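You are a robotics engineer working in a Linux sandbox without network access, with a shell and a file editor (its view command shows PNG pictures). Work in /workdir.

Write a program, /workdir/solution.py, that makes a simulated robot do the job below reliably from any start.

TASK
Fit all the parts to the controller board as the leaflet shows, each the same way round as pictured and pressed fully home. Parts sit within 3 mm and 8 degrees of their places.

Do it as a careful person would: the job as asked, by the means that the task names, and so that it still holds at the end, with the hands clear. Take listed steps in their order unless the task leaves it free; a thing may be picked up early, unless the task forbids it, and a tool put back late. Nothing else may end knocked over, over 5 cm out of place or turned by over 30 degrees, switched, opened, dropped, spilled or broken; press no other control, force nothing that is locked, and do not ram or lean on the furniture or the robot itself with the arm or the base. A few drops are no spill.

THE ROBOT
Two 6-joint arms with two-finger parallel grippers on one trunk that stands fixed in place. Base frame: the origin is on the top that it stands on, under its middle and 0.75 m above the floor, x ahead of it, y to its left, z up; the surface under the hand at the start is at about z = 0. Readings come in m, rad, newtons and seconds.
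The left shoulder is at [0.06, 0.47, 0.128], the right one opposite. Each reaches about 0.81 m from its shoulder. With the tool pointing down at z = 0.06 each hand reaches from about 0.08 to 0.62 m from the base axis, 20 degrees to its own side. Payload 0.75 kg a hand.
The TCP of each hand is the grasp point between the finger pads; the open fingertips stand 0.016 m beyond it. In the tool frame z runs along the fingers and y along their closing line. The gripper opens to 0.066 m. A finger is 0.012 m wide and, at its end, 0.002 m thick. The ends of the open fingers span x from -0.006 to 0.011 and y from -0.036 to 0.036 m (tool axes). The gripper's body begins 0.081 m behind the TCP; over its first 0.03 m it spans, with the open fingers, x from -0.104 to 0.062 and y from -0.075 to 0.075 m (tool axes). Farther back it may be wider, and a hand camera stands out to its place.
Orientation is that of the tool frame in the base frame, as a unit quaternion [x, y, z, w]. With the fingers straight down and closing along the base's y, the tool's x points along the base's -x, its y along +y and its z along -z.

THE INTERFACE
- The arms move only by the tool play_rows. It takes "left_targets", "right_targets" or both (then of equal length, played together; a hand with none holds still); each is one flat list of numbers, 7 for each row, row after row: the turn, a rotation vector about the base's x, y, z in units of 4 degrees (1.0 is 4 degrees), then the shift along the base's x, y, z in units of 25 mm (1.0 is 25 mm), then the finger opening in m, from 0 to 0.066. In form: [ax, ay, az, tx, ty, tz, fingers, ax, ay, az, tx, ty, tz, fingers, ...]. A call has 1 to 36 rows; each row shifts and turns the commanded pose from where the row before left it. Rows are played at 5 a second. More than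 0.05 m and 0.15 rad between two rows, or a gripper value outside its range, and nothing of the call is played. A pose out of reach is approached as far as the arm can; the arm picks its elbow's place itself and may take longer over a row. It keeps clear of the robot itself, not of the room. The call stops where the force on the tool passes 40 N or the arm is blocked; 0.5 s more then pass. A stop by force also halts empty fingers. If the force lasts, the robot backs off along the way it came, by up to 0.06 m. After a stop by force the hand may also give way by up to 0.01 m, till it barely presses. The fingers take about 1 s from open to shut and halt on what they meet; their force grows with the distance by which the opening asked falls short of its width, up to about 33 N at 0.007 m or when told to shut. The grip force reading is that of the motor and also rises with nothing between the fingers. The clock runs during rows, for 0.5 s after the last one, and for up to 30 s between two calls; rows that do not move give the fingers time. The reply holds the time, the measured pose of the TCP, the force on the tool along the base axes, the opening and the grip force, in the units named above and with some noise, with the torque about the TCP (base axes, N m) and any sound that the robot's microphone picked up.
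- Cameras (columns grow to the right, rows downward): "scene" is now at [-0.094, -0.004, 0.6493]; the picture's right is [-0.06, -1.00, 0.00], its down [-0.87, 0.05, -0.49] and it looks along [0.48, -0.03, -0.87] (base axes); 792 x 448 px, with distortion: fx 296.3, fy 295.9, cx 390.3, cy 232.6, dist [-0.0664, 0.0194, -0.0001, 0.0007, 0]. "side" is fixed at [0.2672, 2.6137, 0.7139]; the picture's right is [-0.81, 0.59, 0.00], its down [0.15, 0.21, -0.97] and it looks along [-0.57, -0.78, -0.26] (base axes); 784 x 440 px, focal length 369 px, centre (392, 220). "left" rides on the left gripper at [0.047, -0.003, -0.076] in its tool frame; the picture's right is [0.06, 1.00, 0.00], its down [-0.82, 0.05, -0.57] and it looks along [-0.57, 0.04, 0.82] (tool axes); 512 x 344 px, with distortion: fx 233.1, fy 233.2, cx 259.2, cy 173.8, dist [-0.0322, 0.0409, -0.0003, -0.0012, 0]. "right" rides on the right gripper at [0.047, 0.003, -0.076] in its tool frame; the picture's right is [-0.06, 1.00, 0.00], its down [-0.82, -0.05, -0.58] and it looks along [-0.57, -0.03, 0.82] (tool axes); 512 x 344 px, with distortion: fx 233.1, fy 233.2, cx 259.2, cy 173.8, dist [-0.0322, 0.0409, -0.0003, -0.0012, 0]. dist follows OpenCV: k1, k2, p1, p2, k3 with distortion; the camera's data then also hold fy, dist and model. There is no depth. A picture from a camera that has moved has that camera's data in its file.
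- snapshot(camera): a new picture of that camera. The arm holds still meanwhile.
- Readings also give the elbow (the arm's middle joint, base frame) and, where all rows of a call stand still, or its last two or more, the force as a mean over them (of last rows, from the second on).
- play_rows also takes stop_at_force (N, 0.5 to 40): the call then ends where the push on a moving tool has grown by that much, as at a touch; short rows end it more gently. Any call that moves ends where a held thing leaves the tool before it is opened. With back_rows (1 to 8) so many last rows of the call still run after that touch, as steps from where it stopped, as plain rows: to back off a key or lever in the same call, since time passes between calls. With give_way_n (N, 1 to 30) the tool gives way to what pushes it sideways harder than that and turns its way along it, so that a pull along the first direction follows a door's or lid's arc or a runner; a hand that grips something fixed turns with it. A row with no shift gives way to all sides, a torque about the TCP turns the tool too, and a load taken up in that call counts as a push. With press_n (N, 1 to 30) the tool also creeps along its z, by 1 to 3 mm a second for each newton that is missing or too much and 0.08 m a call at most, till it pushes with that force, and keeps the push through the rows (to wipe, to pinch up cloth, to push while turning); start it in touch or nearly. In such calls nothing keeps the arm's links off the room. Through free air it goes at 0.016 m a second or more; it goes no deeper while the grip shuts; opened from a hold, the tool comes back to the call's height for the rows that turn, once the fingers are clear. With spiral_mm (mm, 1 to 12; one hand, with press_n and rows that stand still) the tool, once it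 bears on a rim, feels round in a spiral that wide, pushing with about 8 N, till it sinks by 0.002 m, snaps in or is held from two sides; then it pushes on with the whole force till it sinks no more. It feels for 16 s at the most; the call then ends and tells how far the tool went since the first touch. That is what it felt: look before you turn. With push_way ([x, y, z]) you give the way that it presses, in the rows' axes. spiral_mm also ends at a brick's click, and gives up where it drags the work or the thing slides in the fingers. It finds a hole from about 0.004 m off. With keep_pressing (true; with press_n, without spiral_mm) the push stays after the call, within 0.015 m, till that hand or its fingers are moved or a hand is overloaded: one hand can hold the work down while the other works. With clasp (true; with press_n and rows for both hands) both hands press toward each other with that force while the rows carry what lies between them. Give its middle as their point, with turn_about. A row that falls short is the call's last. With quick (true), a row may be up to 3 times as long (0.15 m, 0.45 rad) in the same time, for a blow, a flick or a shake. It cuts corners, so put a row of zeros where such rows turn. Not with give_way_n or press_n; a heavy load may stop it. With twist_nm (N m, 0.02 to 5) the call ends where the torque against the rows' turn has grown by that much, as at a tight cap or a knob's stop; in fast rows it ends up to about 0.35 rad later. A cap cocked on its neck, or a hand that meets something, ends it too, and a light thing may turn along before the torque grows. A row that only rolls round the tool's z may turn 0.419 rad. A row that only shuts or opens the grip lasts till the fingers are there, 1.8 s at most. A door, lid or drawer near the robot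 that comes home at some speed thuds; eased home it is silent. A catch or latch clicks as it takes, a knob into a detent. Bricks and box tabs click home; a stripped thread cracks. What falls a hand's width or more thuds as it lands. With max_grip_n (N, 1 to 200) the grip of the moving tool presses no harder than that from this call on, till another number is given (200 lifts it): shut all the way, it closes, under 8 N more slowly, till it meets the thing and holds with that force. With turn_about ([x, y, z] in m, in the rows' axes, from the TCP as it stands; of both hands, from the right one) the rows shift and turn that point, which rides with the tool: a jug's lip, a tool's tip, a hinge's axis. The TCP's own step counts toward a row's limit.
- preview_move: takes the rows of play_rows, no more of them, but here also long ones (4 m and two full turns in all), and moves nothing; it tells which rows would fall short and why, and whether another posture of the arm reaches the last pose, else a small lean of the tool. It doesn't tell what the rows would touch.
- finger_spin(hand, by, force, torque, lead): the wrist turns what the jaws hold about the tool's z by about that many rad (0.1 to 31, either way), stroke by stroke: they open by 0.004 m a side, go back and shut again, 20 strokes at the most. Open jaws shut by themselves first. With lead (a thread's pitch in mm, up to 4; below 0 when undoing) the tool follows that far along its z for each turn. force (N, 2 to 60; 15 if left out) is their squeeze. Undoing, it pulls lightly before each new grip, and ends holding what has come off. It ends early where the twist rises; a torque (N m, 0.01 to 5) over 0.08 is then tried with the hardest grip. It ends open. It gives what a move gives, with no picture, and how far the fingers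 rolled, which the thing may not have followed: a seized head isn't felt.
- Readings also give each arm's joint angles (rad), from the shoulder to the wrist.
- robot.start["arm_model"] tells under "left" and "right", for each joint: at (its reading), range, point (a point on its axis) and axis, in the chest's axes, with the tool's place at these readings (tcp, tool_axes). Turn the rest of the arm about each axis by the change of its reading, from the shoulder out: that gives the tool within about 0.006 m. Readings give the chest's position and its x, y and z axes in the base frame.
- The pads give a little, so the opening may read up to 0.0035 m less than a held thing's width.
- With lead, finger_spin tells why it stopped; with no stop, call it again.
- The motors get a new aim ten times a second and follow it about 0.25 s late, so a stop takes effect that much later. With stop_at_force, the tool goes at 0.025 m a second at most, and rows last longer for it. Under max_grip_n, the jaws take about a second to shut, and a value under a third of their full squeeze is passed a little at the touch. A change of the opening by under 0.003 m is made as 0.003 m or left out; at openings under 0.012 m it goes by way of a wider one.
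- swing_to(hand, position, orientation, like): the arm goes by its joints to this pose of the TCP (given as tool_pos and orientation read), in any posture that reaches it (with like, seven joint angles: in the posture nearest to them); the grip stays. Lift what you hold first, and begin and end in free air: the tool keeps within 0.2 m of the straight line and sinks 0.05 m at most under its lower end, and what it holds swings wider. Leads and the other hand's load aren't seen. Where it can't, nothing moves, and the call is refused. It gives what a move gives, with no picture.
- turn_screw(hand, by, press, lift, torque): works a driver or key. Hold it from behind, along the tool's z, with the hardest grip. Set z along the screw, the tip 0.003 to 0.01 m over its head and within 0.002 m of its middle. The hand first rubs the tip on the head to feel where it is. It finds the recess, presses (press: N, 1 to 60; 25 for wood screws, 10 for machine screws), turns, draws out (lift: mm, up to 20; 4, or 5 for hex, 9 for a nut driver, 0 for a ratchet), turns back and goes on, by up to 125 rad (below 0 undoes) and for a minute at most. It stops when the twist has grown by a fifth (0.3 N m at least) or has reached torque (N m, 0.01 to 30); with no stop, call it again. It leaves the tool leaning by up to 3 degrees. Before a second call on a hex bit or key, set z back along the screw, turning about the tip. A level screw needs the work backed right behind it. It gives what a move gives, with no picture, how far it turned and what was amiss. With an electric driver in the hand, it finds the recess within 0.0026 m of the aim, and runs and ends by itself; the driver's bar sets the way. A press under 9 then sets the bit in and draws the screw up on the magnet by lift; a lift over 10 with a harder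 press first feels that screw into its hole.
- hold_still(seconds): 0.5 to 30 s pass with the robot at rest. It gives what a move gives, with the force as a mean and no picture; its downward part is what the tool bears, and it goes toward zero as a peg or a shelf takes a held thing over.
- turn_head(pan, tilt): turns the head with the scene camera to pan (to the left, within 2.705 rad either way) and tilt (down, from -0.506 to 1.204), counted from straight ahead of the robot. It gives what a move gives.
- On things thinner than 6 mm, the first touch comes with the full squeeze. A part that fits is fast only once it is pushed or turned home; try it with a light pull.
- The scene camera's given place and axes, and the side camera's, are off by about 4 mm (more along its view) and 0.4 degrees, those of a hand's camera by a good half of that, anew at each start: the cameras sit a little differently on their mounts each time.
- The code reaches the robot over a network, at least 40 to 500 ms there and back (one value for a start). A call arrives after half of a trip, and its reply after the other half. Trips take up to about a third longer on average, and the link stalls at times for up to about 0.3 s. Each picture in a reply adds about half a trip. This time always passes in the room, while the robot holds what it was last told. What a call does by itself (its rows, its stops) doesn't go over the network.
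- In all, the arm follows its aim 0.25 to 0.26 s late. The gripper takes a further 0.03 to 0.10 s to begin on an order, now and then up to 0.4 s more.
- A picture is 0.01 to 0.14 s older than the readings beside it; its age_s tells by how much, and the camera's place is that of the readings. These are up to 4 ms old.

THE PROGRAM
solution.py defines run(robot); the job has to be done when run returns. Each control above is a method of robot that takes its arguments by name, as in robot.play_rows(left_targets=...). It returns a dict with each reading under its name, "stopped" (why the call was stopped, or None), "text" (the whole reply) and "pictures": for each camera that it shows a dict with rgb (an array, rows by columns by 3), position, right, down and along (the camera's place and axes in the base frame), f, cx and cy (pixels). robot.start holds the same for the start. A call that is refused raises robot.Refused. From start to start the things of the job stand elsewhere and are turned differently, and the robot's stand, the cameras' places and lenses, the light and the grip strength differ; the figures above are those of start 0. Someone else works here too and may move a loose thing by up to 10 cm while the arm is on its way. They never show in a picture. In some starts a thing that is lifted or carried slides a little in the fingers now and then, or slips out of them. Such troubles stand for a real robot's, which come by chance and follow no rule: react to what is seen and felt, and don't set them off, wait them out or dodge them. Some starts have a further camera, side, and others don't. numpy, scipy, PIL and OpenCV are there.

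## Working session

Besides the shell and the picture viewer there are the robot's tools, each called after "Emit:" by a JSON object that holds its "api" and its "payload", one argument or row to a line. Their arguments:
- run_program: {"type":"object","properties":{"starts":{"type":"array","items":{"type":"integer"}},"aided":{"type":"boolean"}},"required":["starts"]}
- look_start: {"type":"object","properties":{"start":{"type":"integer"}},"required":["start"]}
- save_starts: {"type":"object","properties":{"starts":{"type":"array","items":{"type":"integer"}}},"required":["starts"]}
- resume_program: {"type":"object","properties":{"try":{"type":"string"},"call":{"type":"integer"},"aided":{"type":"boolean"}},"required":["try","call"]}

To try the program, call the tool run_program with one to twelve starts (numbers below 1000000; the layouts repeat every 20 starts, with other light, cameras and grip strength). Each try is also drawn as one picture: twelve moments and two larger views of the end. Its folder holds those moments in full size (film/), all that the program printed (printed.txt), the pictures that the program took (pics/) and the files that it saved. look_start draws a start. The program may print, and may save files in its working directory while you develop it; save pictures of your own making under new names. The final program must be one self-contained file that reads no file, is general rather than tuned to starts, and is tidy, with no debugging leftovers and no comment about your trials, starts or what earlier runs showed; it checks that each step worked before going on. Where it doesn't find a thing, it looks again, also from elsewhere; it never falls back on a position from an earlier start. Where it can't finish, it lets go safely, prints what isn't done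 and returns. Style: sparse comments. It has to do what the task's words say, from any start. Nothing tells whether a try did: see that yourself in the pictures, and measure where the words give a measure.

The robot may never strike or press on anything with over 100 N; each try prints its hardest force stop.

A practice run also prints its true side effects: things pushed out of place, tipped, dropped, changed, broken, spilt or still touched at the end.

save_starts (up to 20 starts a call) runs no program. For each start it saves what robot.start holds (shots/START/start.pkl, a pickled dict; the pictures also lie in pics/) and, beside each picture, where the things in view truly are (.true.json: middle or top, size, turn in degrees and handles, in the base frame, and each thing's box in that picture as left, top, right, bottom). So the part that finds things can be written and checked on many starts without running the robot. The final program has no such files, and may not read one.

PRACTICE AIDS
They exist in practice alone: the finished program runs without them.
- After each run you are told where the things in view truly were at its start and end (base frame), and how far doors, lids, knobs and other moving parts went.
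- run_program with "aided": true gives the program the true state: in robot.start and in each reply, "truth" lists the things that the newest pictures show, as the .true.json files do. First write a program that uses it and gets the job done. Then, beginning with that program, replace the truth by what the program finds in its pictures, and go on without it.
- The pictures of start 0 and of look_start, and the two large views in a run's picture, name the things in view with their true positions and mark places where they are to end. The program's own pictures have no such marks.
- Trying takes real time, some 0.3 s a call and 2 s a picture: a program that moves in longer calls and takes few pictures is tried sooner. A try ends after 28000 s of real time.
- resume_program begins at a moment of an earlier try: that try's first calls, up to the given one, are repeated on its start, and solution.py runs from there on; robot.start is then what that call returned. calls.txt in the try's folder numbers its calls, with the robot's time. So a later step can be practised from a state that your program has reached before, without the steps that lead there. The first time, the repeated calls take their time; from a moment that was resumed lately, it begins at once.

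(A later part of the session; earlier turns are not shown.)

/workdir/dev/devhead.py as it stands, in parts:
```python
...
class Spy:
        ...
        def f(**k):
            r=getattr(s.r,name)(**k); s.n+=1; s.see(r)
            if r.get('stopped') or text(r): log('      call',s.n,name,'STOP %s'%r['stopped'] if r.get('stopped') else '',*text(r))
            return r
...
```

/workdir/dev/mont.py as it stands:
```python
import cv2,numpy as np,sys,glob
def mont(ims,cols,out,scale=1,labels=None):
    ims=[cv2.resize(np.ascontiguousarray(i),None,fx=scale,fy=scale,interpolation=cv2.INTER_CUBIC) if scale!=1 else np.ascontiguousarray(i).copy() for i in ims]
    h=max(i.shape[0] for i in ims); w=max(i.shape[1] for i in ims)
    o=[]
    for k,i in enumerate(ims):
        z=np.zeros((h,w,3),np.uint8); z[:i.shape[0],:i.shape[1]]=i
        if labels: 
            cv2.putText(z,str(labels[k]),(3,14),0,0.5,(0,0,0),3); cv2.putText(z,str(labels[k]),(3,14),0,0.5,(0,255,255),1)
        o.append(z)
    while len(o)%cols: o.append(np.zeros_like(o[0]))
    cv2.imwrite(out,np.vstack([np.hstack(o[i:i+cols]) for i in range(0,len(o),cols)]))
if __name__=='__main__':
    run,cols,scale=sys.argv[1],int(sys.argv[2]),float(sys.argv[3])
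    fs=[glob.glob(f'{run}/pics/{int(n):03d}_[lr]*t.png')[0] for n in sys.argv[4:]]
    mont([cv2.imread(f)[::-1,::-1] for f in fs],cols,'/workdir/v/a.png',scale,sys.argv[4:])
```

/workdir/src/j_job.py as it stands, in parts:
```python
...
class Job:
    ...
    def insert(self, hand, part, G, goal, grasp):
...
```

Emit:
{"api": "run_program", "payload": {
  "starts": [5,8,18,10,0],
  "aided": true
}}

```text
start 5: the program ran to its end; ended at 229 s after 89 calls; force stops 0; side effects: cb driver0 is still touched; picture: runs/023_start5/film.png
truly, at the start (base frame, m): processor module middle [0.309, -0.203, 0.014], turned -10.0 degrees; driver module middle [0.419, -0.112, 0.014], turned -68.0 degrees; driver module middle [0.334, 0.059, 0.014], turned -135.0 degrees; driver module middle [0.351, 0.24, 0.012], turned 42.0 degrees; plug-in relay middle [0.303, -0.322, 0.014], turned 30.0 degrees; plug-in relay middle [0.32, -0.262, 0.014], turned 45.0 degrees; blade fuse middle [0.379, 0.249, 0.002], turned -168.0 degrees; blade fuse middle [0.298, 0.259, 0.002], turned 103.0 degrees; terminal plug middle [0.396, -0.375, 0.007], turned 142.0 degrees; terminal plug middle [0.348, -0.332, 0.013], turned 167.0 degrees; terminal plug middle [0.418, -0.235, 0.013], turned -101.0 degrees; power plug middle [0.342, -0.397, 0.006], turned 161.0 degrees; controller board middle [0.325, -0.07, 0.023], turned -90.0 degrees; controller kit board middle [0.325, -0.07, 0.008], turned -90.0 degrees; controller leaflet middle [0.617, -0.066, 0.133], turned -89.0 degrees; test lead middle [0.372, 0.438, 0.009]
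truly, at the end (base frame, m): driver module middle [0.367, -0.089, 0.043], turned -90.0 degrees; driver module middle [0.334, 0.059, 0.014], turned -135.0 degrees; driver module middle [0.351, 0.24, 0.012], turned 42.0 degrees; plug-in relay middle [0.32, -0.262, 0.014], turned 45.0 degrees; blade fuse middle [0.379, 0.249, 0.002], turned -168.0 degrees; blade fuse middle [0.298, 0.259, 0.002], turned 103.0 degrees; controller board middle [0.325, -0.07, 0.023], turned -90.0 degrees; controller kit board middle [0.325, -0.07, 0.008], turned -90.0 degrees; test lead middle [0.204, 0.437, 0.009]; test lead middle [0.288, 0.437, 0.009]; controller leaflet middle [0.617, -0.066, 0.133], turned -89.0 degrees; test lead middle [0.372, 0.438, 0.009]; turntable kit board middle [0.365, -0.07, -0.207], turned -90.0 degrees; test lead middle [0.456, 0.438, 0.009]; lead board middle [0.456, 0.468, 0.003], turned 0.0 degrees; test lead middle [0.54, 0.437, 0.009]

start 8: the program ran to its end; ended at 250 s after 109 calls; force stops 0; side effects: cb plug2 is still touched; picture: runs/023_start8/film.png
truly, at the start (base frame, m): processor module middle [0.389, 0.258, 0.008], turned 170.0 degrees; driver module middle [0.337, 0.067, 0.014], turned -141.0 degrees; driver module middle [0.42, 0.038, 0.014], turned 10.0 degrees; driver module middle [0.311, 0.231, 0.01], turned -55.0 degrees; plug-in relay middle [0.389, -0.271, 0.014], turned 136.0 degrees; plug-in relay middle [0.394, -0.353, 0.014], turned 25.0 degrees; blade fuse middle [0.313, 0.123, 0.008], turned 116.0 degrees; blade fuse middle [0.382, 0.059, 0.008], turned -70.0 degrees; terminal plug middle [0.304, -0.275, 0.013], turned 149.0 degrees; terminal plug middle [0.283, -0.392, 0.007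], turned -25.0 degrees; terminal plug middle [0.311, -0.21, 0.013], turned -132.0 degrees; power plug middle [0.289, -0.334, 0.012], turned 80.0 degrees; speed knob middle [0.226, -0.011, 0.014], turned 54.0 degrees; controller board middle [0.325, -0.07, 0.023], turned -90.0 degrees; controller kit board middle [0.325, -0.07, 0.008], turned -90.0 degrees; controller leaflet middle [0.584, -0.071, 0.133], turned -101.0 degrees
truly, at the end (base frame, m): processor module middle [0.389, 0.258, 0.008], turned 170.0 degrees; driver module middle [0.337, 0.068, 0.014], turned -141.0 degrees; driver module middle [0.42, 0.038, 0.014], turned 10.0 degrees; driver module middle [0.311, 0.232, 0.01], turned -55.0 degrees; plug-in relay middle [0.39, -0.271, 0.014], turned 136.0 degrees; plug-in relay middle [0.394, -0.353, 0.014], turned 25.0 degrees; blade fuse middle [0.313, 0.123, 0.008], turned 116.0 degrees; blade fuse middle [0.382, 0.059, 0.008], turned -70.0 degrees; terminal plug middle [0.305, -0.275, 0.013], turned 149.0 degrees; terminal plug middle [0.282, -0.08, 0.035], turned -89.0 degrees; terminal plug middle [0.282, -0.034, 0.043], turned -90.0 degrees; power plug middle [0.289, -0.333, 0.012], turned 86.0 degrees; speed knob middle [0.226, -0.011, 0.014], turned 54.0 degrees; controller board middle [0.325, -0.07, 0.023], turned -90.0 degrees; controller kit board middle [0.325, -0.07, 0.008], turned -90.0 degrees; test lead middle [0.204, 0.437, 0.009]

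start 18: the program ran to its end; ended at 240 s after 100 calls; force stops 0; side effects: cb fuse ten0 is still touched; picture: runs/023_start18/film.png
truly, at the start (base frame, m): processor module middle [0.379, 0.294, 0.014], turned 174.0 degrees; driver module middle [0.333, 0.2, 0.022], turned -90.0 degrees; driver module middle [0.406, 0.38, 0.012], turned -148.0 degrees; driver module middle [0.321, 0.234, 0.014], turned -10.0 degrees; plug-in relay middle [0.353, -0.097, 0.014], turned 140.0 degrees; plug-in relay middle [0.412, -0.179, 0.014], turned -43.0 degrees; blade fuse middle [0.348, 0.161, 0.008], turned 138.0 degrees; blade fuse middle [0.417, 0.177, 0.008], turned 41.0 degrees; terminal plug middle [0.415, 0.018, 0.013], turned 93.0 degrees; terminal plug middle [0.397, -0.256, 0.013], turned -163.0 degrees; terminal plug middle [0.308, -0.247, 0.013], turned -77.0 degrees; power plug middle [0.295, -0.294, 0.006], turned 2.0 degrees; speed knob middle [0.227, -0.138, 0.014], turned -154.0 degrees; controller board middle [0.325, 0.03, 0.023], turned -90.0 degrees; controller kit board middle [0.325, 0.03, 0.008], turned -90.0 degrees; controller leaflet middle [0.581, 0.087, 0.133], turned -86.0 degrees
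truly, at the end (base frame, m): processor module middle [0.324, 0.085, 0.033], turned -90.0 degrees; driver module middle [0.367, 0.092, 0.036], turned -90.0 degrees; plug-in relay middle [0.353, -0.097, 0.014], turned 140.0 degrees; plug-in relay middle [0.412, -0.179, 0.014], turned -43.0 degrees; blade fuse middle [0.326, 0.037, 0.04], turned 90.0 degrees; blade fuse middle [0.417, 0.177, 0.008], turned 42.0 degrees; terminal plug middle [0.397, -0.256, 0.013], turned -163.0 degrees; power plug middle [0.295, -0.294, 0.006], turned 2.0 degrees; speed knob middle [0.227, -0.138, 0.014], turned -154.0 degrees; controller board middle [0.325, 0.03, 0.023], turned -90.0 degrees; controller kit board middle [0.325, 0.03, 0.008], turned -90.0 degrees; orange t-shirt middle [0.365, -0.514, 0.039], its own corners (two of the hem, then the upper outer ends) [[0.37, -0.433, 0.006], [0.388, -0.509, 0.005], [0.267, -0.53, 0.005], [0.438, -0.453, 0.007]], the middle of its top edge [0.312, -0.606, 0.006], 17% lying open; shirt tub middle [0.355, -0.505, 0.04], turned 180.0 degrees; controller leaflet middle [0.581, 0.087, 0.133], turned -86.0 degrees

start 10: the program ran to its end; ended at 207 s after 80 calls; force stops 0; side effects: cb fuse ten0 is still touched; picture: runs/023_start10/film.png
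truly, at the start (base frame, m): processor module middle [0.314, 0.063, 0.014], turned -5.0 degrees; driver module middle [0.386, 0.25, 0.01], turned 138.0 degrees; driver module middle [0.279, 0.1, 0.022], turned -90.0 degrees; driver module middle [0.332, 0.251, 0.012], turned 117.0 degrees; plug-in relay middle [0.271, -0.331, 0.014], turned -7.0 degrees; plug-in relay middle [0.344, -0.27, 0.014], turned -175.0 degrees; blade fuse middle [0.356, 0.051, 0.008], turned 103.0 degrees; blade fuse middle [0.375, 0.15, 0.008], turned -99.0 degrees; terminal plug middle [0.354, -0.339, 0.013], turned -13.0 degrees; terminal plug middle [0.385, -0.208, 0.013], turned 4.0 degrees; terminal plug middle [0.299, -0.284, 0.013], turned 36.0 degrees; power plug middle [0.403, -0.384, 0.006], turned -95.0 degrees; controller board middle [0.325, -0.07, 0.023], turned -90.0 degrees; controller kit board middle [0.325, -0.07, 0.008], turned -90.0 degrees; controller leaflet middle [0.59, -0.088, 0.133], turned -88.0 degrees; test lead middle [0.288, 0.437, 0.009]
truly, at the end (base frame, m): processor module middle [0.324, -0.015, 0.033], turned -90.0 degrees; driver module middle [0.367, -0.008, 0.036], turned -90.0 degrees; plug-in relay middle [0.271, -0.331, 0.014], turned -7.0 degrees; plug-in relay middle [0.344, -0.27, 0.014], turned -175.0 degrees; blade fuse middle [0.325, -0.063, 0.04], turned 91.0 degrees; terminal plug middle [0.354, -0.339, 0.013], turned -13.0 degrees; terminal plug middle [0.385, -0.208, 0.013], turned 4.0 degrees; terminal plug middle [0.299, -0.284, 0.013], turned 36.0 degrees; power plug middle [0.403, -0.384, 0.006], turned -95.0 degrees; speed knob middle [0.222, -0.175, 0.014], turned -70.0 degrees; controller board middle [0.325, -0.07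, 0.023], turned -90.0 degrees; controller kit board middle [0.325, -0.07, 0.008], turned -90.0 degrees; controller leaflet middle [0.59, -0.088, 0.133], turned -88.0 degrees; shirt tub middle [0.355, -0.605, 0.04], turned 180.0 degrees; orange t-shirt middle [0.365, -0.614, 0.039], its own corners (two of the hem, then the upper outer ends) [[0.37, -0.533, 0.006], [0.388, -0.609, 0.005], [0.267, -0.63, 0.005], [0.438, -0.553, 0.007]], the middle of its top edge [0.312, -0.706, 0.006], 17% lying open

start 0: the program ran to its end; ended at 289 s after 126 calls; force stops 0; side effects: none; picture: runs/023_start0/film.png
truly, at the start (base frame, m): processor module middle [0.275, 0.251, 0.008], turned 58.0 degrees; driver module middle [0.391, -0.205, 0.014], turned -174.0 degrees; driver module middle [0.364, 0.235, 0.012], turned 78.0 degrees; driver module middle [0.45, 0.158, 0.012], turned 78.0 degrees; plug-in relay middle [0.331, -0.193, 0.014], turned -53.0 degrees; plug-in relay middle [0.399, -0.328, 0.014], turned -55.0 degrees; blade fuse middle [0.312, 0.172, 0.008], turned -61.0 degrees; blade fuse middle [0.316, 0.076, 0.008], turned -145.0 degrees; terminal plug middle [0.343, -0.39, 0.007], turned -67.0 degrees; terminal plug middle [0.398, -0.374, 0.007], turned -156.0 degrees; terminal plug middle [0.316, -0.268, 0.013], turned -36.0 degrees; power plug middle [0.391, -0.268, 0.012], turned -21.0 degrees; speed knob middle [0.225, -0.216, 0.014], turned 58.0 degrees; controller board middle [0.325, -0.07, 0.023], turned -90.0 degrees; controller leaflet middle [0.579, -0.153, 0.133], turned -99.0 degrees; controller kit board middle [0.325, -0.07, 0.008], turned -90.0 degrees
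truly, at the end (base frame, m): processor module middle [0.275, 0.251, 0.008], turned 58.0 degrees; driver module middle [0.367, -0.092, 0.036], turned -90.0 degrees; driver module middle [0.364, 0.235, 0.012], turned 78.0 degrees; driver module middle [0.45, 0.158, 0.012], turned 78.0 degrees; plug-in relay middle [0.367, -0.136, 0.04], turned -90.0 degrees; plug-in relay middle [0.399, -0.328, 0.014], turned -56.0 degrees; blade fuse middle [0.312, 0.172, 0.008], turned -61.0 degrees; blade fuse middle [0.316, 0.076, 0.008], turned -145.0 degrees; terminal plug middle [0.343, -0.39, 0.007], turned -67.0 degrees; terminal plug middle [0.398, -0.374, 0.007], turned -156.0 degrees; terminal plug middle [0.316, -0.268, 0.013], turned -36.0 degrees; power plug middle [0.391, -0.268, 0.012], turned -21.0 degrees; speed knob middle [0.282, -0.142, 0.037], turned -92.0 degrees; controller board middle [0.325, -0.07, 0.023], turned -90.0 degrees; controller kit board middle [0.325, -0.07, 0.008], turned -90.0 degrees; test lead middle [0.204, 0.437, 0.009]
```

```bash
cd /workdir; for s in 5 8 0; do echo == $s; grep -vE "reach|travel|CHECK|seen|gripped| put " runs/023_start$s/log.txt | cut -c6-175 ; done
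```

```text
== 5
PLAN ('processor', -55, 0) [133.  -15.1  14. ] cost -0.01 ('right', 0, 1, 0) True [-55.    0.   30.8] call 11
   in hand 0.45 [-0.2 -0.2  0.   0.2 -0.5 -0.7] slid 0.46 [-1.3 -0.9 -0.4  0.4 -0.3 -1.2] | err [-0.7  0.2  0.8] yaw 0/0 tilt 0/0
   hover [-0.1 -0.4  0.2 -1.7 -0.  16.3] board [ 0.   0.  -0.1 -0.   0.   0. ]
   air   [-2.4 -0. ] -> [ 0.   0.5 -0.1 -2.3 -0.2  2.1] e [-1.5 -9.1  9.2  4.3 -7.4 -0.8] F 4
   rim   [-2.4 -0. ] -> [ 0.1 -0.2 -0.1 -1.5  0.2  0.6] e [-0.1 -1.4  0.5 -2.8  2.8  2.7] F 9
   touch 0.51 was [ 0.1 -0.2 -0.1 -1.7  0.3  0.5] now [-1.  -0.4 -0.1 -1.7 -0.3 -0. ] | err [-0.8  0.1  0.4] yaw -0/0 tilt 1/1 board [-0.1 -0.1  0. ]
   peck  [0. 0.] -> [-0.2 -0.4 -0.   0.  -0.3 -0.2] e [  0.5   5.9 -10.1   0.1  11.6   1. ] F 7
   peck  [0. 0.] -> [ 0.   0.  -0.1  0.8  2.   0.8] e [-4.  -0.1 -2.6  0.   2.4 -3. ] F 11
   peck  [0. 0.] -> [-0.2 -0.3 -0.1  1.8 -0.3  0.7] e [-1.2 -1.4  0.  -0.   8.1  0.6] F 11
   peck  [0.6 0.3] -> [ 0.1  0.2 -0.1  0.6  1.1  0.8] e [-1.6 -2.9  2.5  0.4 -3.8 -0.1] F 13
   peck  [-0.6 -0.3] -> [ 0.   0.1 -0.1 -0.9 -0.3 -0.7] e [ 0.3  0.5  1.5 -0.  -3.6  2.5] F 8
     press 10 [-0.3  0.2 -0.3 -0.7 -0.2 -1.1] [ 0.  0. 15.]
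     press 14 [-0.8  0.5 -0.3 -0.6 -0.1 -3.3] [-0.  0. 19.]
      call 32 play_rows  heard: snap
     press 18 [-1.3  0.5 -0.6 -0.2 -0.  -5.8] [-2.  1. 20.]
   DONE processor True 4 0.56 [-0.5  1.4 -1.  -0.7 -0.2 -0.2] | err [-0.7  0.1  0.2] yaw -1/-1 tilt 1/0 board [ 0.   0.  -0.1 -0.1  0.   0. ]
PLAN ('driver', 22, 43.1) [42.  94.9 14. ] cost 2.11 ('right', 0, 1, -90) False [  98.8 -147.2    7.8] call 36
   in hand 0.52 [ 0.   0.  -0.2 -0.  -0.2 -0.2] slid 0.52 [ 0.   0.1 -0.4  0.1 -0.2 -0.5] | err [-0.1 -0.3  1.2] yaw 30/30 tilt 96/95
PLAN ('driver', 22, 43.1) [ 101.  -152.4    7.6] cost 1.14 ('right', 0, -1, -42) False [ 101.4 -152.     6. ] call 49
   in hand 0.46 [ 0.  -0.   0.2 -0.1  0.1 -0.1] slid 0.46 [ 0.1 -5.1  0.3 -1.3  0.1  1.3] | err [ 1.2 -0.4  0.8] yaw -150/-150 tilt 1/2
PLAN ('driver', 22, 43.1) [ 101.9 -150.8   11.5] cost -0.03 ('right', 0, 1, 0) True [22.  43.1 30.8] call 63
   in hand 0.47 [ 0.1  0.1 -0.  -0.3 -0.1 -0.3] slid 0.49 [ 0.1  3.6 -0.3 -0.2 -0.1  0.3] | err [0.2 0.1 0.2] yaw -0/0 tilt 0/0
   hover [-0.  -0.2  0.  -0.8  1.9 15.8] board [ 0.   0.  -0.1 -0.   0.   0. ]
   air   [-2.4  0. ] -> [ 0.3  0.5  0.1 -1.3 -1.5  3. ] e [  0.3 -17.3  19.2   1.8 -12.1  -2.4] F 4
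   rim   [-2.4  0. ] -> [ 0.1  0.1  0.1 -2.  -0.6  0.1] e [ 0.4 -4.2  6.8  0.  -5.1 -0.9] F 7
   touch 0.51 was [ 0.2  0.1  0.  -1.8 -0.4  0. ] now [ 3.1  0.   0.1 -1.7  0.2 -0. ] | err [ 0.3 -0.2  0.3] yaw 0/0 tilt 3/0 board [-0.1 -0.   0. ]
   peck  [0. 0.] -> [-0.   0.1 -0.1  0.4  0.4  0.9] e [-1.6 -1.6 -0.3  0.8  1.4 -0.5] F 3
   peck  [0. 0.] -> [ 0.1  0.3 -0.2 -0.3  0.6  0.8] e [-1.6 -2.1  0.9  2.3 -3.1  0.8] F 4
   peck  [0. 0.] -> [ 0.2  0.1  0.  -0.5 -0.8  1.2] e [ 2.6 -3.8  2.3 -1.6 -1.3  2.6] F 4
   peck  [0.6 0.3] -> [ 0.1  0.2 -0.1  0.5  0.7  0.4] e [-0.9 -1.9  1.9  0.9 -3.7  0.1] F 5
   peck  [-0.6 -0.3] -> [ 0.2  0.   0.  -0.7  0.6  0.4] e [-0.5  0.1 -1.7 -1.8 -0.5 -0.5] F 1
   peck  [ 0.3 -0.7] -> [ 0.1  0.1 -0.1  0.9  0.3  0.6] e [-2.1 -2.1  1.5 -0.5 -1.9 -0. ] F 2
   peck  [-0.3  0.7] -> [ 0.   0.1 -0.1 -1.3  1.1 -0.1] e [ 0.3  2.5 -4.2  0.8  0.2  1.4] F 3
   peck  [ 1.1 -0.2] -> [-0.1 -0.1 -0.2  1.3  0.2  0.5] e [-1.4  1.4 -4.1  1.1  4.8  2.4] F 5
   peck  [-1.1  0.2] -> [ 0.  -0.1  0.3 -1.2 -2.2  0. ] e [ 4.5 -4.3  7.5 -1.6 -2.3 -0.3] F 6
   peck  [0.5 1. ] -> [-0.   0.2  0.3 -0.6  0.   1. ] e [ 1.9 -2.3  0.4  2.4 -0.4 -3.9] F 5
   peck  [-0.5 -1. ] -> [ 0.1 -0.1 -0.  -1.7 -1.8 -0. ] e [ 3.5  1.5 -2.7 -1.5  1.3  4.1] F 3
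   peck  [0. 0.] -> [ 0.   0.1 -0.1  1.   0.3  0.7] e [-2.  -3.8  4.1  0.5 -1.5 -1.1] F 2
   peck  [1.6 0. ] -> [ 0.   0.2 -0.2  1.3  0.3  1. ] e [-0.9 -2.  -0.   2.2 -0.9  1.2] F 3
   peck  [-1.6  0. ] -> [ 0.1 -0.   0.  -2.4  0.1  0.6] e [ 1.7  1.2 -4.4 -1.8  2.4  2.1] F 4
TROUBLE no entry
END calls 89 t 228.50
== 8
PLAN ('terminal', 10, -42.1) [322.  -41.1   7. ] cost 2.02 ('right', 0, 1, -90) False [  98.  -149.2    6.9] call 11
   in hand 0.55 [ 0.  -0.1 -0.   0.3  0.1  1.5] slid 0.61 [-0.2 -4.  -0.3 -0.2 -0.   3.1] | err [-0.2  0.1  0.9] yaw 30/30 tilt 86/88
PLAN ('terminal', 10, -42.1) [  97.9 -151.3    6.9] cost 1.10 ('right', 0, 1, -48) False [  99.7 -152.1    7.5] call 27
   in hand 0.67 [-0.  -0.1  0.   0.2 -0.1 -0. ] slid 0.67 [-0.1 -1.   0.   0.3 -0.  -0.2] | err [ 0.3 -0.4  0.4] yaw -151/-151 tilt 0/0
PLAN ('terminal', 10, -42.1) [  97.5 -152.4   11.2] cost -0.04 ('right', 1, 1, 0) True [ 10.  -42.1  32.4] call 41
   in hand 0.47 [ 0.   0.   0.  -0.1  0.  -0.2] slid 0.48 [ 0.2  0.2  0.1  0.1 -0.  -0.7] | err [ 0.3 -0.3  0.4] yaw 0/0 tilt 0/1
   hover [-0.  -0.3  0.  -0.7  0.8 14.8] board [0. 0. 0. 0. 0. 0.]
   air   [-0.   2.4] -> [0.1 0.4 0.  0.4 1.1 2.6] e [  1.2 -11.9   9.9   2.   -5.7  -0.2] F 2
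   rim   [-0.   2.4] -> [ 0.2  0.   0.1 -0.1  3.8  0.1] e [-1.2  0.8 -1.5 -2.8 -1.6 -1.8] F 5
   touch 0.49 was [ 0.2 -0.   0.1  0.2  3.6 -0.1] now [ 0.1 -0.3  0.1  0.3  3.5  0. ] | err [0.3 0.4 0.1] yaw 0/0 tilt 0/0 board [ 0.  0. -0.]
   peck  [0. 0.] -> [-0.2 -0.1  0.1  0.4  0.2 -1.3] e [-1.9  2.9 -0.   2.4 -0.3 -4.4] F 6
     press 10 [-0.1 -0.   0.6  0.6  0.2 -3.5] [-5.  2. 13.]
     press 14 [ 0.1 -0.   0.7  0.6  0.  -4.4] [ 2. -3. 15.]
      call 58 play_rows  heard: snap
     press 18 [ 0.3 -0.3  1.1  0.8  0.1 -7.7] [-8.  4. 20.]
   DONE terminal True 0 0.62 [-0.1 -0.3  0.6  0.   0.1  0.9] | err [ 0.  -0.   1.6] yaw 1/1 tilt 0/0 board [ 0.  0.  0.  0. -0.  0.]
PLAN ('terminal', -28, -42.1) [140.  -13.1  13. ] cost 1.18 ('right', 0, -1, -48) False [ 100.7 -152.1    7.5] call 62
   in hand 0.73 [ 0.1  0.1 -0.2 -0.4 -0.  -0.3] slid 0.73 [ 0.2  0.2 -0.3 -0.3  0.  -0.6] | err [ 1.1 -1.6  1.6] yaw -151/-150 tilt 0/0
PLAN ('terminal', -28, -42.1) [  97.8 -152.1   10.8] cost -0.03 ('right', 1, 1, 0) True [-28.  -42.1  32.4] call 78
   in hand 0.29 [-0.1 -0.   0.1 -0.1  0.1 -0.1] slid 0.34 [-0.6  2.6  0.2  1.8  0.2 -2.7] | err [6.  0.6 0. ] yaw 0/1 tilt 1/0
   hover [-0.1 -0.5  0.4  1.   0.7 15.3] board [ 0.  0.  0.  0. -0.  0.]
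   air   [-0.   2.4] -> [ 0.4  0.7 -0.2  0.2  2.2  4.2] e [  0.3 -15.9  12.5  -0.1 -10.2   3.5] F 1
   rim   [-0.   2.4] -> [ 0.2  0.1 -0.1 -0.5  2.7 -0. ] e [ 1.2 -0.   0.1 -3.1 -2.6  3.3] F 9
   touch 0.31 was [ 0.1  0.1 -0.1 -0.4  2.7 -0.1] now [ 0.3 -1.4 -0.2  0.2  2.7  0. ] | err [5.9 0.6 0.1] yaw -0/0 tilt 1/0 board [ 0.  0. -0.]
   peck  [0. 0.] -> [-0.1  0.   0.2  0.5 -0.8 -0.2] e [-0.1 -2.   4.2  2.2 -1.9 -3.8] F 6
   peck  [0. 0.] -> [-0.1 -0.   0.  -0.3 -1.3  0. ] e [ 1.9 -0.6  0.9  1.8  0.6  1.2] F 5
   peck  [0. 0.] -> [-0.   0.2 -0.1 -0.9 -0.  -0.3] e [ 0.1  0.3  0.6  2.1 -4.5  1.4] F 6
   peck  [0.6 0.3] -> [-0.1 -0.2  0.2  0.7  0.5 -0.4] e [-0.5  3.4 -4.6  0.   5.4 -4.3] F 6
     press 10 [ 0.1 -0.2  0.3  0.9  0.6 -0.5] [-4.  3. 16.]
   peck  [-0.6 -0.3] -> [-0.  -0.  -0.1 -0.7 -0.7 -0.4] e [ 0.8  0.9 -0.   0.2  0.1  2. ] F 6
     press 10 [ 0.2 -0.  -0.  -0.6 -0.7 -0.5] [-5.  3. 17.]
   peck  [ 0.3 -0.7] -> [-0.1 -0.  -0.1 -0.1 -0.4 -0.3] e [-0.4  2.8 -3.8  0.5  2.1  0.4] F 8
   peck  [-0.3  0.7] -> [ 0.   0.1 -0.1 -0.3  0.6 -0.4] e [ 0.1 -0.5  2.3  0.4 -2.6  2.3] F 7
     press 10 [ 0.2 -0.  -0.2 -0.3  0.5 -0.3] [-0.  0. 12.]
   peck  [ 1.1 -0.2] -> [-0.1 -0.2  0.2  1.6 -0.3 -0.3] e [-0.4  1.9 -2.3  0.2  4.9 -3.1] F 8
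     press 10 [-0.  -0.2  0.2  1.5 -0.2 -0.4] [-3.  2. 14.]
   peck  [-1.1  0.2] -> [-0.  -0.  -0.1 -1.6  0.3 -0.2] e [ 0.1  2.1 -3.   0.5  1.6  2.5] F 4
   peck  [0.5 1. ] -> [-0.1 -0.1  0.1  0.4  0.3 -0.3] e [ 1.4  1.2 -1.1 -0.   2.3  0.4] F 5
   peck  [-0.5 -1. ] -> [ 0.   0.   0.1 -1.4 -0.7 -0.2] e [ 0.3  3.  -4.3 -0.   0.9 -0.8] F 6
   peck  [0. 0.] -> [-0.  -0.  -0.2 -0.3 -0.3 -0.3] e [ 0.7  1.3 -1.2  0.4  0.6  3.2] F 5
   peck  [1.6 0. ] -> [ 0.   0.1  0.2  1.6 -0.1 -0.3] e [ 0.1 -1.   2.7  0.3 -3.4 -3.9] F 5
   peck  [-1.6  0. ] -> [-0.  -0.  -0.2 -1.9  0.5 -0.3] e [-0.5  2.3 -3.  -0.3  1.   3.2] F 7
TROUBLE no entry
END calls 109 t 249.80
== 0
PLAN ('knob', 72.1, -42.1) [146.  -99.1  14. ] cost -0.05 ('right', 0, 1, 0) True [ 72.1 -42.1  29. ] call 11
   in hand 0.49 [-0.1 -0.   0.   1.   0.   0.3] slid 0.51 [-1.1 -0.4  0.   0.6  0.3  0.9] | err [0.5 2.2 5.1] yaw 0/-2 tilt 0/5
   hover [ 0.1 -0.1  0.2 -1.6  3.2 17.1] board [ 0.  0.  0. -0.  0.  0.]
   air   [-2.4 -0. ] -> [ 0.3  0.4 -0.  -2.1  0.7  5.8] e [ -1.5 -14.7   0.1  -1.    5.2  -1. ] F 4
   rim   [-2.4 -0. ] -> [ 0.5  0.8  0.2 -4.9  0.3  5.4] e [  2.8 -12.9  -0.6   0.1  -3.9  -0.5] F 17
   touch 0.43 was [ 0.5  0.9  0.2 -4.9  0.   5.6] now [ 1.8  0.6  0.1 -4.9 -2.1  0. ] | err [ 0.3 -0.2 -0.2] yaw 0/-2 tilt 2/5 board [ 0.1 -0.   0. ]
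   peck  [0. 0.] -> [-0.2 -0.4  0.   0.2 -0.9 -5. ] e [ 2.6 11.   2.3 -1.7 -5.4  3.1] F 4
     press 10 [-0.2 -0.7  0.   0.1 -1.2 -8.2] [ 2. -1.  5.]
      call 28 play_rows  heard: snap
     press 14 [ -0.2  -0.9   0.1   0.1  -1.  -10. ] [-0.  1. 15.]
   DONE knob True 0 0.45 [-4.4  0.3  0.   0.2  0.9  6. ] | err [0.3 1.6 6. ] yaw 0/-2 tilt 4/0 board [ 0.   0.   0.1 -0.   0.   0. ]
PLAN ('relay', 66, 43.1) [123.    6.9  14. ] cost 2.05 ('right', 0, -1, -90) False [  95.7 -145.2    7.7] call 32
   in hand 0.65 [ 0.   0.  -0.  -0.3 -0.2  0.7] slid 0.63 [-0.  -0.   0.  -0.5 -0.2  1.2] | err [-0.2 -0.3  0. ] yaw 30/30 tilt 90/90
PLAN ('relay', 66, 43.1) [  99.  -151.     7.6] cost 1.10 ('right', 0, 1, -48) False [  99.9 -152.     8.1] call 45
   in hand 0.60 [ 0.1 -0.3 -0.   0.3 -0.2  0.2] slid 0.63 [ 0.6 -1.6  0.2  0.1 -0.2  0.2] | err [-0.3 -0.9  0.3] yaw -151/-151 tilt 0/1
PLAN ('relay', 66, 43.1) [  98.  -151.1   15.7] cost -0.03 ('right', 1, 1, 0) True [65.9 43.2 32.4] call 58
   in hand 0.53 [-0.  -0.  -0.   0.3 -0.1 -0.1] slid 0.47 [-0.5  1.8 -0.2  0.  -0.   1. ] | err [0.4 0.1 0.1] yaw 0/0 tilt 0/0
   hover [-0.2 -0.4 -0.1  0.6 -0.3 15.8] board [ 0.   0.   0.1 -0.  -0.   0. ]
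   air   [-0.   2.4] -> [ 0.7  0.6  0.4 -0.8  2.7  3.7] e [  1.7 -13.9   9.6  -2.  -12.   -4. ] F 3
   rim   [-0.   2.4] -> [-0.2 -0.1 -0.4  0.8  2.6 -0.4] e [-2.1  1.  -0.1  1.4  1.6  4.3] F 5
   touch 0.50 was [-0.1 -0.1 -0.3  0.7  2.5 -0.6] now [-0.3 -0.8 -0.4  0.6  2.6  0. ] | err [0.3 1.  0.4] yaw -0/0 tilt 1/0 board [ 0.1 -0.  -0. ]
   peck  [0. 0.] -> [-0.1 -0.2 -0.2  0.6  0.4 -1.1] e [-1.3  3.6 -1.9 -0.7  2.   2.6] F 5
     press 10 [ 0.  -0.1 -0.1  0.4  0.3 -3.4] [-5.  5. 13.]
     press 14 [ 0.2 -0.3  0.2  0.5  0.2 -4.2] [-2.  2. 18.]
      call 75 play_rows  heard: snap
     press 18 [ 0.5 -0.4  0.4  0.4  0.2 -8.2] [-4.  2. 18.]
   DONE relay True 0 0.58 [ 0.1 -0.3  0.2  0.1 -0.3  0.3] | err [0.  0.  0.6] yaw 0/0 tilt 0/1 board [ 0.   0.   0.1 -0.   0.   0. ]
PLAN ('driver', 22, 43.1) [135.   66.9  14. ] cost 2.10 ('right', 0, 1, -90) False [  98.3 -147.2    7.8] call 79
   in hand 0.54 [ 0.2  0.3 -0.4 -0.3 -0.2 -0. ] slid 0.54 [ 0.4  0.8 -0.3 -0.4 -0.2  0.2] | err [ 0.3 -0.6  0.4] yaw 31/30 tilt 95/95
PLAN ('driver', 22, 43.1) [ 100.3 -152.6    7.4] cost 1.14 ('right', 0, -1, -42) False [ 101.2 -152.     6. ] call 93
   in hand 0.55 [-0.1  0.1  0.1  0.1 -0.1  0.2] slid 0.57 [-0.5  2.6 -0.2 -0.7  0.   1.8] | err [ 0.4 -0.9  0.4] yaw -151/-151 tilt 0/1
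PLAN ('driver', 22, 43.1) [ 101.3 -152.    11.5] cost -0.03 ('right', 0, 1, 0) True [21.9 43.2 30.8] call 107
   in hand 0.44 [ 0.3  0.1  0.1 -0.6 -0.   0. ] slid 0.50 [ 0.5  4.1  0.3 -0.3 -0.1  0.6] | err [ 0.2  0.1 -0.2] yaw 0/0 tilt 0/0
   hover [ 0.1 -0.1 -0.1  0.3 -0.2 14.5] board [ 0.   0.   0.1 -0.   0.   0. ]
   air   [-2.4 -0. ] -> [ 0.4  0.4 -0.1 -2.   0.7  1.6] e [ -0.9  -8.6   9.5  -1.5 -10.8   1.7] F 3
   rim   [-2.4 -0. ] -> [-0.2 -0.2 -0.2 -2.6  0.3 -0.5] e [-0.6  4.8 -6.5  0.7  5.6  2.2] F 8
   touch 0.43 was [-0.1 -0.2 -0.2 -2.7  0.3 -0.6] now [-0.4  0.2 -0.4 -2.7  0.4 -0. ] | err [ 0.3 -0.2  0.3] yaw -0/0 tilt 0/0 board [ 0.1 -0.   0. ]
   peck  [0. 0.] -> [-0.1  0.1  0.1 -0.5 -0.6 -0.6] e [ 0.4  0.6  1.1  2.7 -1.9 -1.5] F 9
     press 10 [-0.  -0.1  0.1 -0.1 -0.4 -1.6] [-4.  3. 16.]
      call 122 play_rows  heard: snap
     press 14 [-0.  -0.3  0.1  0.4 -0.4 -6. ] [-1.  0. 13.]
   DONE driver True 0 0.62 [-0.5  0.5 -0.   0.3  0.3  0.6] | err [0.3 0.7 0.9] yaw 0/0 tilt 1/1 board [0.  0.  0.1 0.  0.  0. ]
END calls 126 t 289.10
```

```bash
cd /workdir && for s in 18 10; do echo == $s; grep -vE "reach|travel|CHECK|seen|gripped| put " runs/023_start$s/log.txt | cut -c6-165 ; done; grep -E "seen|gripped| put " runs/023_start8/log.txt | cut -c6-175; python3 - <<'EOF'
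import sys,glob,cv2; sys.path.insert(0,'dev')
from mont import mont
fs=sorted(glob.glob('runs/023_start8/dbg/*'))[-5:]+sorted(glob.glob('runs/023_start0/dbg/*'))[:4]+sorted(glob.glob('runs/023_start5/dbg/*'))[-3:]
mont([cv2.imread(f) for f in fs],4,'v/a.png',1,[f[9:-4].replace('/dbg/',' ') for f in fs])
EOF
```

```text
== 18
PLAN ('driver', -62, 43.1) [-170.     8.9   22. ] cost -0.01 ('left', 0, 1, 0) True [-62.   43.1  30.8] call 11
   in hand 0.58 [ 0.1  0.1 -0.   0.2  0.2  0.1] slid 0.61 [ 0.   3.3  0.1 -0.1  0.2  1.5] | err [0.6 1.  2.5] yaw -0/0 tilt 0/1
   hover [ 0.   0.2  0.1  2.6 -0.3 15.1] board [ 0.   0.  -0.1 -0.1  0.   0. ]
   air   [ 2.4 -0. ] -> [ 0.5 -0.3  0.2  3.5  0.7  2.8] e [-2.2 -6.   0.6  4.4 -4.1 -7.1] F 1
   rim   [ 2.4 -0. ] -> [ 0.  -0.2 -0.   2.3 -0.   2. ] e [ 0.8 -4.7  1.2 -1.7  0.8  1.9] F 12
   touch 0.54 was [ 0.  -0.2 -0.1  2.2 -0.3  2.1] now [ 3.6 -0.4 -0.2  2.2 -0.6  0. ] | err [0.1 0.1 0.3] yaw -0/0 tilt 4/1 board [-0.1 -0.2  0.1]
   peck  [0. 0.] -> [-0.1  0.1  0.1  2.1 -1.8  0.4] e [-5.6  2.2 -5.  -0.2  4.  -7.5] F 10
   peck  [0. 0.] -> [-0.1 -0.1 -0.1 -0.4  0.5 -1. ] e [ 2.1  1.   1.9 -1.9 -3.   3.9] F 9
     press 10 [ 0.2  0.3  0.  -0.3  0.6 -2.6] [-2. -1. 14.]
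      call 28 play_rows  heard: snap
     press 14 [ 0.7  1.  -0.2 -0.4  0.3 -6. ] [-0. -1. 16.]
   DONE driver True 1 0.66 [ 1.1  0.5 -0.2 -0.3  1.   1.5] | err [-0.3  1.4  1.8] yaw -0/0 tilt 1/2 board [ 0.   0.  -0.2 -0.2  0.1  0. ]
PLAN ('processor', -55, 0) [-264.    54.9   14. ] cost -0.02 ('left', 0, 1, 0) True [-55.2   0.2  30.8] call 32
   in hand 0.51 [-0.3 -0.2 -0.5 -0.  -0.3 -0.7] slid 0.54 [-1.9 -1.3 -1.2 -0.2 -0.2 -0.7] | err [-0.   0.3  1.4] yaw 0/0 tilt 1/1
   hover [-0.5  0.2  0.6 -1.9  2.  14. ] board [ 0.   0.  -0.1 -0.2  0.1  0. ]
   air   [ 2.4 -0. ] -> [ 0.3 -0.5  0.   3.2 -0.4  4. ] e [ -1.  -10.7   3.7  -1.3  -2.9  -0.5] F 4
   rim   [ 2.4 -0. ] -> [ 0.1  0.  -0.   3.5  1.   1.3] e [-0.1  2.6 -9.   1.3  5.6 -0.5] F 9
   touch 0.53 was [ 0.1 -0.1 -0.   3.6  1.   1.5] now [-0.6 -0.4  0.2  3.5  0.2  0.1] | err [-0.7 -0.4 -0.4] yaw 0/-1 tilt 1/2 board [-0.1 -0.2  0.1]
   peck  [0. 0.] -> [-0.2  0.2  0.2 -0.6 -0.5 -1.9] e [-0.1  3.6  0.6 -0.1  1.  -2.9] F 9
     press 10 [-0.3  0.3  0.2 -0.5 -0.7 -2.9] [-3. -2. 11.]
     press 14 [-0.3  0.3  0.4 -0.4 -0.6 -3.9] [ 0.  0. 16.]
      call 52 play_rows  heard: snap
     press 18 [-0.4  0.4  0.5 -0.7 -0.4 -5.6] [ 4.  4. 20.]
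   DONE processor True 0 0.61 [ 0.8 -2.1  1.  -0.4  0.4  2.3] | err [-0.6  0.6  1.7] yaw 1/0 tilt 2/2 board [ 0.   0.  -0.1 -0.2  0.1  0. ]
PLAN ('red fuse', -5, 0) [-131.    23.9    8. ] cost 1.14 ('left', 0, -1, -90) False [-138.8 -149.4    2.4] call 56
   in hand 0.36 [-0.  -0.   0.1 -0.7  0.1 -0.4] slid 0.55 [-1.3 -0.3  2.2 -0.4  0.2 -1.7] | err [-1.4 -0.8 -0.1] yaw -33/-30 tilt 91/90
PLAN ('red fuse', -5, 0) [-138.3 -153.1    2.3] cost 0.18 ('left', 0, 1, -48) True [-5.2  0.1 31.4] call 73
   in hand 0.43 [-0.   0.  -0.   0.8  0.1  0.4] slid 0.47 [-0.1 -2.3 -0.1 -0.1  0.1  2.4] | err [-0.3  0.   0.5] yaw 180/-180 tilt 0/0
   hover [-0.1  0.1 -0.1 -0.1 -0.1 13.1] board [ 0.   0.  -0.1 -0.2  0.1  0. ]
   air   [ 2.4 -0. ] -> [ 0.3 -0.8  0.1  2.  -0.6  4.7] e [ -1.8 -14.3  10.4   6.5  -2.8 -13.8] F 5
   rim   [ 2.4 -0. ] -> [-0.   0.4 -0.   1.2  0.8  0. ] e [ 1.8  0.3 -0.8 -1.8  3.6  7.8] F 7
   touch 0.40 was [-0.   0.4 -0.   1.2  0.7 -0.1] now [ 5.2  0.6 -0.1  1.2 -0.2 -0. ] | err [ 0.1 -1.9  0.8] yaw 180/-180 tilt 5/3 board [-0.1 -0.2  0. ]
   peck  [0. 0.] -> [-0.2  0.1 -0.1  0.6 -0.3 -0.8] e [-0.   2.3 -2.6 -3.4 -0.7  4.4] F 5
   peck  [0. 0.] -> [ 0.1  0.  -0.2  1.  -0.3 -0.4] e [-1.9  2.4 -1.2  3.3 -0.8 -0.8] F 6
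   peck  [0. 0.] -> [-0.1 -0.1 -0.   1.4  0.2 -0. ] e [ 0.5  2.9 -6.1 -3.6  0.1  3.3] F 6
   peck  [0.6 0.3] -> [ 0.2 -0.1 -0.   1.2  0.3 -0.4] e [-1.3  1.7  0.1  4.3 -0.9 -4.9] F 7
   peck  [-0.6 -0.3] -> [-0.1  0.  -0.2 -0.2  0.3 -0.4] e [ 1.6  1.3 -1.7 -1.1 -2.6  4.6] F 6
   peck  [ 0.3 -0.7] -> [-0.1  0.2  0.2 -0.6 -0.1 -0.9] e [ 1.6  2.3 -1.2 -1.8  2.6  0.2] F 7
   peck  [-0.3  0.7] -> [-0.1 -0.   0.2 -0.4  0.3  0. ] e [-0.2  0.4 -2.  -4.2  2.8  0.6] F 5
   peck  [ 1.1 -0.2] -> [ 0.1  0.  -0.2  2.8 -0.6  0. ] e [-2.4  3.6 -5.7  0.6  1.7  2. ] F 7
   peck  [-1.1  0.2] -> [ 0.2  0.1 -0.  -1.6  1.  -0.1] e [ 0.8  0.3  1.3  4.2  0.1 -1.9] F 8
   peck  [0.5 1. ] -> [-0.1  0.3 -0.2 -0.5  0.9 -1.1] e [ 1.1 -0.2  3.4 -1.  -2.1  5.3] F 8
   peck  [-0.5 -1. ] -> [ 0.2  0.4 -0.2 -0.9 -0.8  0. ] e [-0.6  1.2 -0.8  2.5  3.5  4.2] F 6
   peck  [0. 0.] -> [-0.2 -0.   0.2 -1.   0.8 -0.6] e [ 3.5 -0.6  1.5 -3.6 -2.2  1.3] F 7
   peck  [1.6 0. ] -> [-0.3  0.2  0.   0.5  0.5 -1.1] e [ 3.2  0.6  0.7 -5.4 -1.3  5.9] F 8
   peck  [-1.6  0. ] -> [-0.   0.   0.1 -2.3  0.9 -0. ] e [ 2.3 -0.3  0.2 -0.8 -0.3  1.8] F 8
TROUBLE no entry
END calls 100 t 239.70
== 10
PLAN ('processor', -55, 0) [-133.   -10.1   14. ] cost 0.03 ('left', 1, -1, 0) True [-55.    0.   30.8] call 11
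   in hand 0.34 [ 0.  -0.1 -0.1  0.7  0.1 -0.6] slid 0.45 [ 0.5  2.8 -0.2  2.7 -0.2 -3.6] | err [-1.   0.4  0.8] yaw 0/0 tilt 0/0
   hover [ 0.2 -0.3  0.1  2.   1.3 16.3] board [0. 0. 0. 0. 0. 0.]
   air   [-0.   2.4] -> [ 0.   0.   0.2 -0.2  0.   1.9] e [-3.8 -8.   8.7  0.5 -0.8 -6.5] F 1
   rim   [-0.   2.4] -> [ 0.2 -0.2 -0.3 -0.2  4.1  0.8] e [ 2.5 -1.4 -0.   1.  -2.5  7.7] F 9
   touch 0.35 was [ 0.2 -0.2 -0.3 -0.2  4.1  0.3] now [ 0.2  0.4 -0.4 -0.4  3.9  0. ] | err [-0.4  0.   0.5] yaw -0/0 tilt 0/0 board [-0.  0.  0.]
   peck  [0. 0.] -> [-0.2  0.3 -0.  -0.4 -0.1 -1.3] e [ 0.4  5.7 -6.4 -0.6  6.8  0.4] F 4
     press 10 [-0.3  0.1  0.1 -0.9 -0.1 -3.5] [ 9.  6. 16.]
      call 29 play_rows  heard: snap
     press 14 [-0.6 -0.1  0.3 -1.1 -0.1 -6. ] [ 2.  1. 15.]
   DONE processor True 0 0.60 [-0.6 -2.8  0.4  0.3  0.1  2.7] | err [0.3 0.3 2.2] yaw 0/0 tilt 3/1 board [ 0.  0. -0.  0.  0.  0.]
PLAN ('driver', -62, 43.1) [-170.   -45.1   22. ] cost 0.03 ('left', 0, 1, 0) True [-62.   43.1  30.8] call 33
   in hand 0.53 [ 0.1  0.1 -0.1 -0.2  0.1  0.1] slid 0.52 [ 0.2  3.  -0.2 -0.5  0.1  1.3] | err [-0.3  1.3  2.8] yaw -0/1 tilt 0/1
   hover [ 0.2 -0.3  0.2  1.8 -0.1 19.5] board [ 0.   0.  -0.2 -0.1  0.1  0. ]
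   air   [ 2.4 -0. ] -> [ 0.3 -0.4  0.1  4.1  0.3  2.5] e [-1.7 -2.5 -3.6  1.4 -2.1 -4.3] F 7
   rim   [ 2.4 -0. ] -> [ 0.  -0.1 -0.   2.2 -0.7  2.6] e [-0.6 -7.6  6.  -0.6 -0.4 -0.6] F 11
   touch 0.49 was [ 0.  -0.2 -0.   2.1 -0.9  2.3] now [-0.4 -0.1  0.3  2.2 -2.   0. ] | err [0.1 0.6 0.3] yaw 0/0 tilt 0/1 board [-0.2 -0.2  0.1]
   peck  [0. 0.] -> [-0.1  0.  -0.3 -0.4 -0.5 -1.3] e [-0.  -1.9  7.7 -0.5 -4.6  5.5] F 7
      call 49 play_rows  heard: snap
     press 10 [-0.5 -0.1 -0.1 -0.2 -0.2 -6. ] [ 5.  4. 13.]
   DONE driver True 0 0.64 [-0.4  0.2  0.7 -0.1  0.9  2.3] | err [-0.2  1.4  2.7] yaw 0/0 tilt 0/0 board [ 0.   0.  -0.2 -0.2  0.1  0. ]
PLAN ('red fuse', -5, 0) [-121.    31.9    8. ] cost 0.93 ('left', 0, -1, -48) True [-5.2  0.2 31.4] call 53
   in hand 0.50 [ 0.   0.1 -0.  -0.2  0.  -0.1] slid 0.47 [ 0.1  1.2 -0.1  0.8 -0.1 -1.7] | err [-0.7  1.1 -0.4] yaw 179/-180 tilt 1/0
   hover [-0.4  0.4 -0.7 -2.5 -0.2 10.3] board [ 0.   0.  -0.1 -0.2  0.1  0. ]
   air   [ 2.4 -0. ] -> [ 0.3 -0.4  0.3  1.1  0.5  3.6] e [  0.1 -10.2   9.6   5.    0.2 -10.8] F 2
   rim   [ 2.4 -0. ] -> [ 0.1 -0.   0.1  2.7 -0.5 -0.6] e [-1.6  2.2 -0.9  2.6  1.1 -4. ] F 4
   touch 0.55 was [ 0.   0.   0.   2.4 -0.4 -0.5] now [-0.4 -0.   0.1  2.3 -0.7  0. ] | err [-0.9  0.5  0.9] yaw -180/-179 tilt 0/0 board [-0.  -0.2  0.1]
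   peck  [0. 0.] -> [-0.1  0.  -0.1  1.1  0.1  0.3] e [ 0.4  2.2 -6.  -2.5  0.1  5.7] F 5
   peck  [0. 0.] -> [-0.  -0.  -0.   1.6 -0.3 -0.1] e [ -1.1   6.1 -11.4  -1.8   3.7   3.7] F 5
   peck  [0. 0.] -> [-0.1 -0.1  0.1 -0.3  0.2  0.6] e [ 1.  -3.   2.4 -1.9 -1.3 -1. ] F 5
   peck  [0.6 0.3] -> [ 0.1  0.2 -0.   0.   0.5  0.2] e [-0.2 -0.6  1.9  2.6  1.2  0.2] F 5
   peck  [-0.6 -0.3] -> [ 0.3  0.1 -0.  -1.  -0.1  0.2] e [-0.9 -0.3  2.8  5.8  0.6 -2.6] F 5
   peck  [ 0.3 -0.7] -> [-0.1  0.1 -0.2  0.5 -0.9  0.1] e [-0.1 -0.5 -0.1 -1.2 -0.5  3.8] F 5
   peck  [-0.3  0.7] -> [ 0.1  0.   0.1 -1.4  1.9 -0.1] e [ 1.9 -1.5  4.4  3.  -1.  -3.6] F 4
   peck  [ 1.1 -0.2] -> [-0.2 -0.1 -0.   1.5 -2.  -0.4] e [-2.2 -0.4 -0.  -4.2  0.5 -0.2] F 5
   peck  [-1.1  0.2] -> [-0.   0.1 -0.  -1.2  0.8 -0.1] e [ 1.   1.5 -2.6 -0.7  1.4  3.6] F 5
   peck  [0.5 1. ] -> [-0.   0.1  0.2  0.1  1.2  0.1] e [ 0.2  1.1 -2.7 -1.   4.   0.8] F 5
   peck  [-0.5 -1. ] -> [ 0.1 -0.1 -0.  -1.5 -1.  -0.1] e [-0.3 -4.5 10.7  4.7 -4.4 -7. ] F 4
   peck  [0. 0.] -> [-0.1 -0.  -0.   0.2 -0.7 -0.2] e [-0.9  0.3 -0.9 -2.2  0.6  0.6] F 5
   peck  [1.6 0. ] -> [-0.1  0.  -0.1  1.3 -1.7 -0. ] e [-2.3 -3.5  5.5 -2.  -0.5 -0.8] F 4
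   peck  [-1.6  0. ] -> [-0.1  0.1  0.1 -2.7  0.2 -0.2] e [ 1.2 -2.4  4.4 -1.6 -0.7  0.2] F 4
TROUBLE no entry
END calls 80 t 206.80
   seen 0.56 kit 0.35 moved [ 0.4 -0.4 -0.1] | err [ 0.4 -0.4 -0.1] yaw 65/65 tilt 90/90
   gripped 20.00 of 21.10 miss [ 0.3 -0.  -0.5  0.6  0.3  0.8]
   put 0.51 moved [-0.1 -0.   0.  -0.2  0.1  0.1] | err [-0.1 -0.2 -0.1] yaw 30/30 tilt 90/90
   seen 0.60 kit 0.65 moved [ 0.8 -0.8  0.1] | err [ 0.7 -0.9  0. ] yaw 30/30 tilt 90/90
   gripped 20.20 of 21.10 miss [ 0.  -0.2  0.2 -0.1 -0.6 -0.5]
   put 0.70 moved [ 0.   0.1 -0.2 -0.6 -0.1  0.4] | err [ 0.5 -1.3  0.2] yaw -150/-150 tilt 0/0
   seen 0.62 kit 0.38 moved [ 0.   0.6 -0.3] | err [ 0.5 -0.6 -0.2] yaw -150/-150 tilt 0/0
   gripped 12.90 of 13.50 miss [ 0.  -0.3 -0.   1.5  1.7 -1.9]
   seen 0.55 kit 0.62 moved [ 0.7 -0.5  0.2] | err [ 0.7 -0.5  0.2] yaw -41/-42 tilt 90/90
   gripped 20.00 of 21.10 miss [ 0.1  0.  -0.   1.3  0.2 -0.4]
   put 0.50 moved [ 0.   0.   0.7 -0.5 -0.   0.1] | err [-4.2 -3.  -0.2] yaw -149/-149 tilt 0/0
   seen 0.33 kit 0.36 moved [-0.2  0.3  0. ] | err [-4.4 -2.7 -0.2] yaw -148/-149 tilt 0/0
   gripped 12.90 of 13.50 miss [-0.1 -0.2  0.1  0.3 -0.6 -0.8]
```

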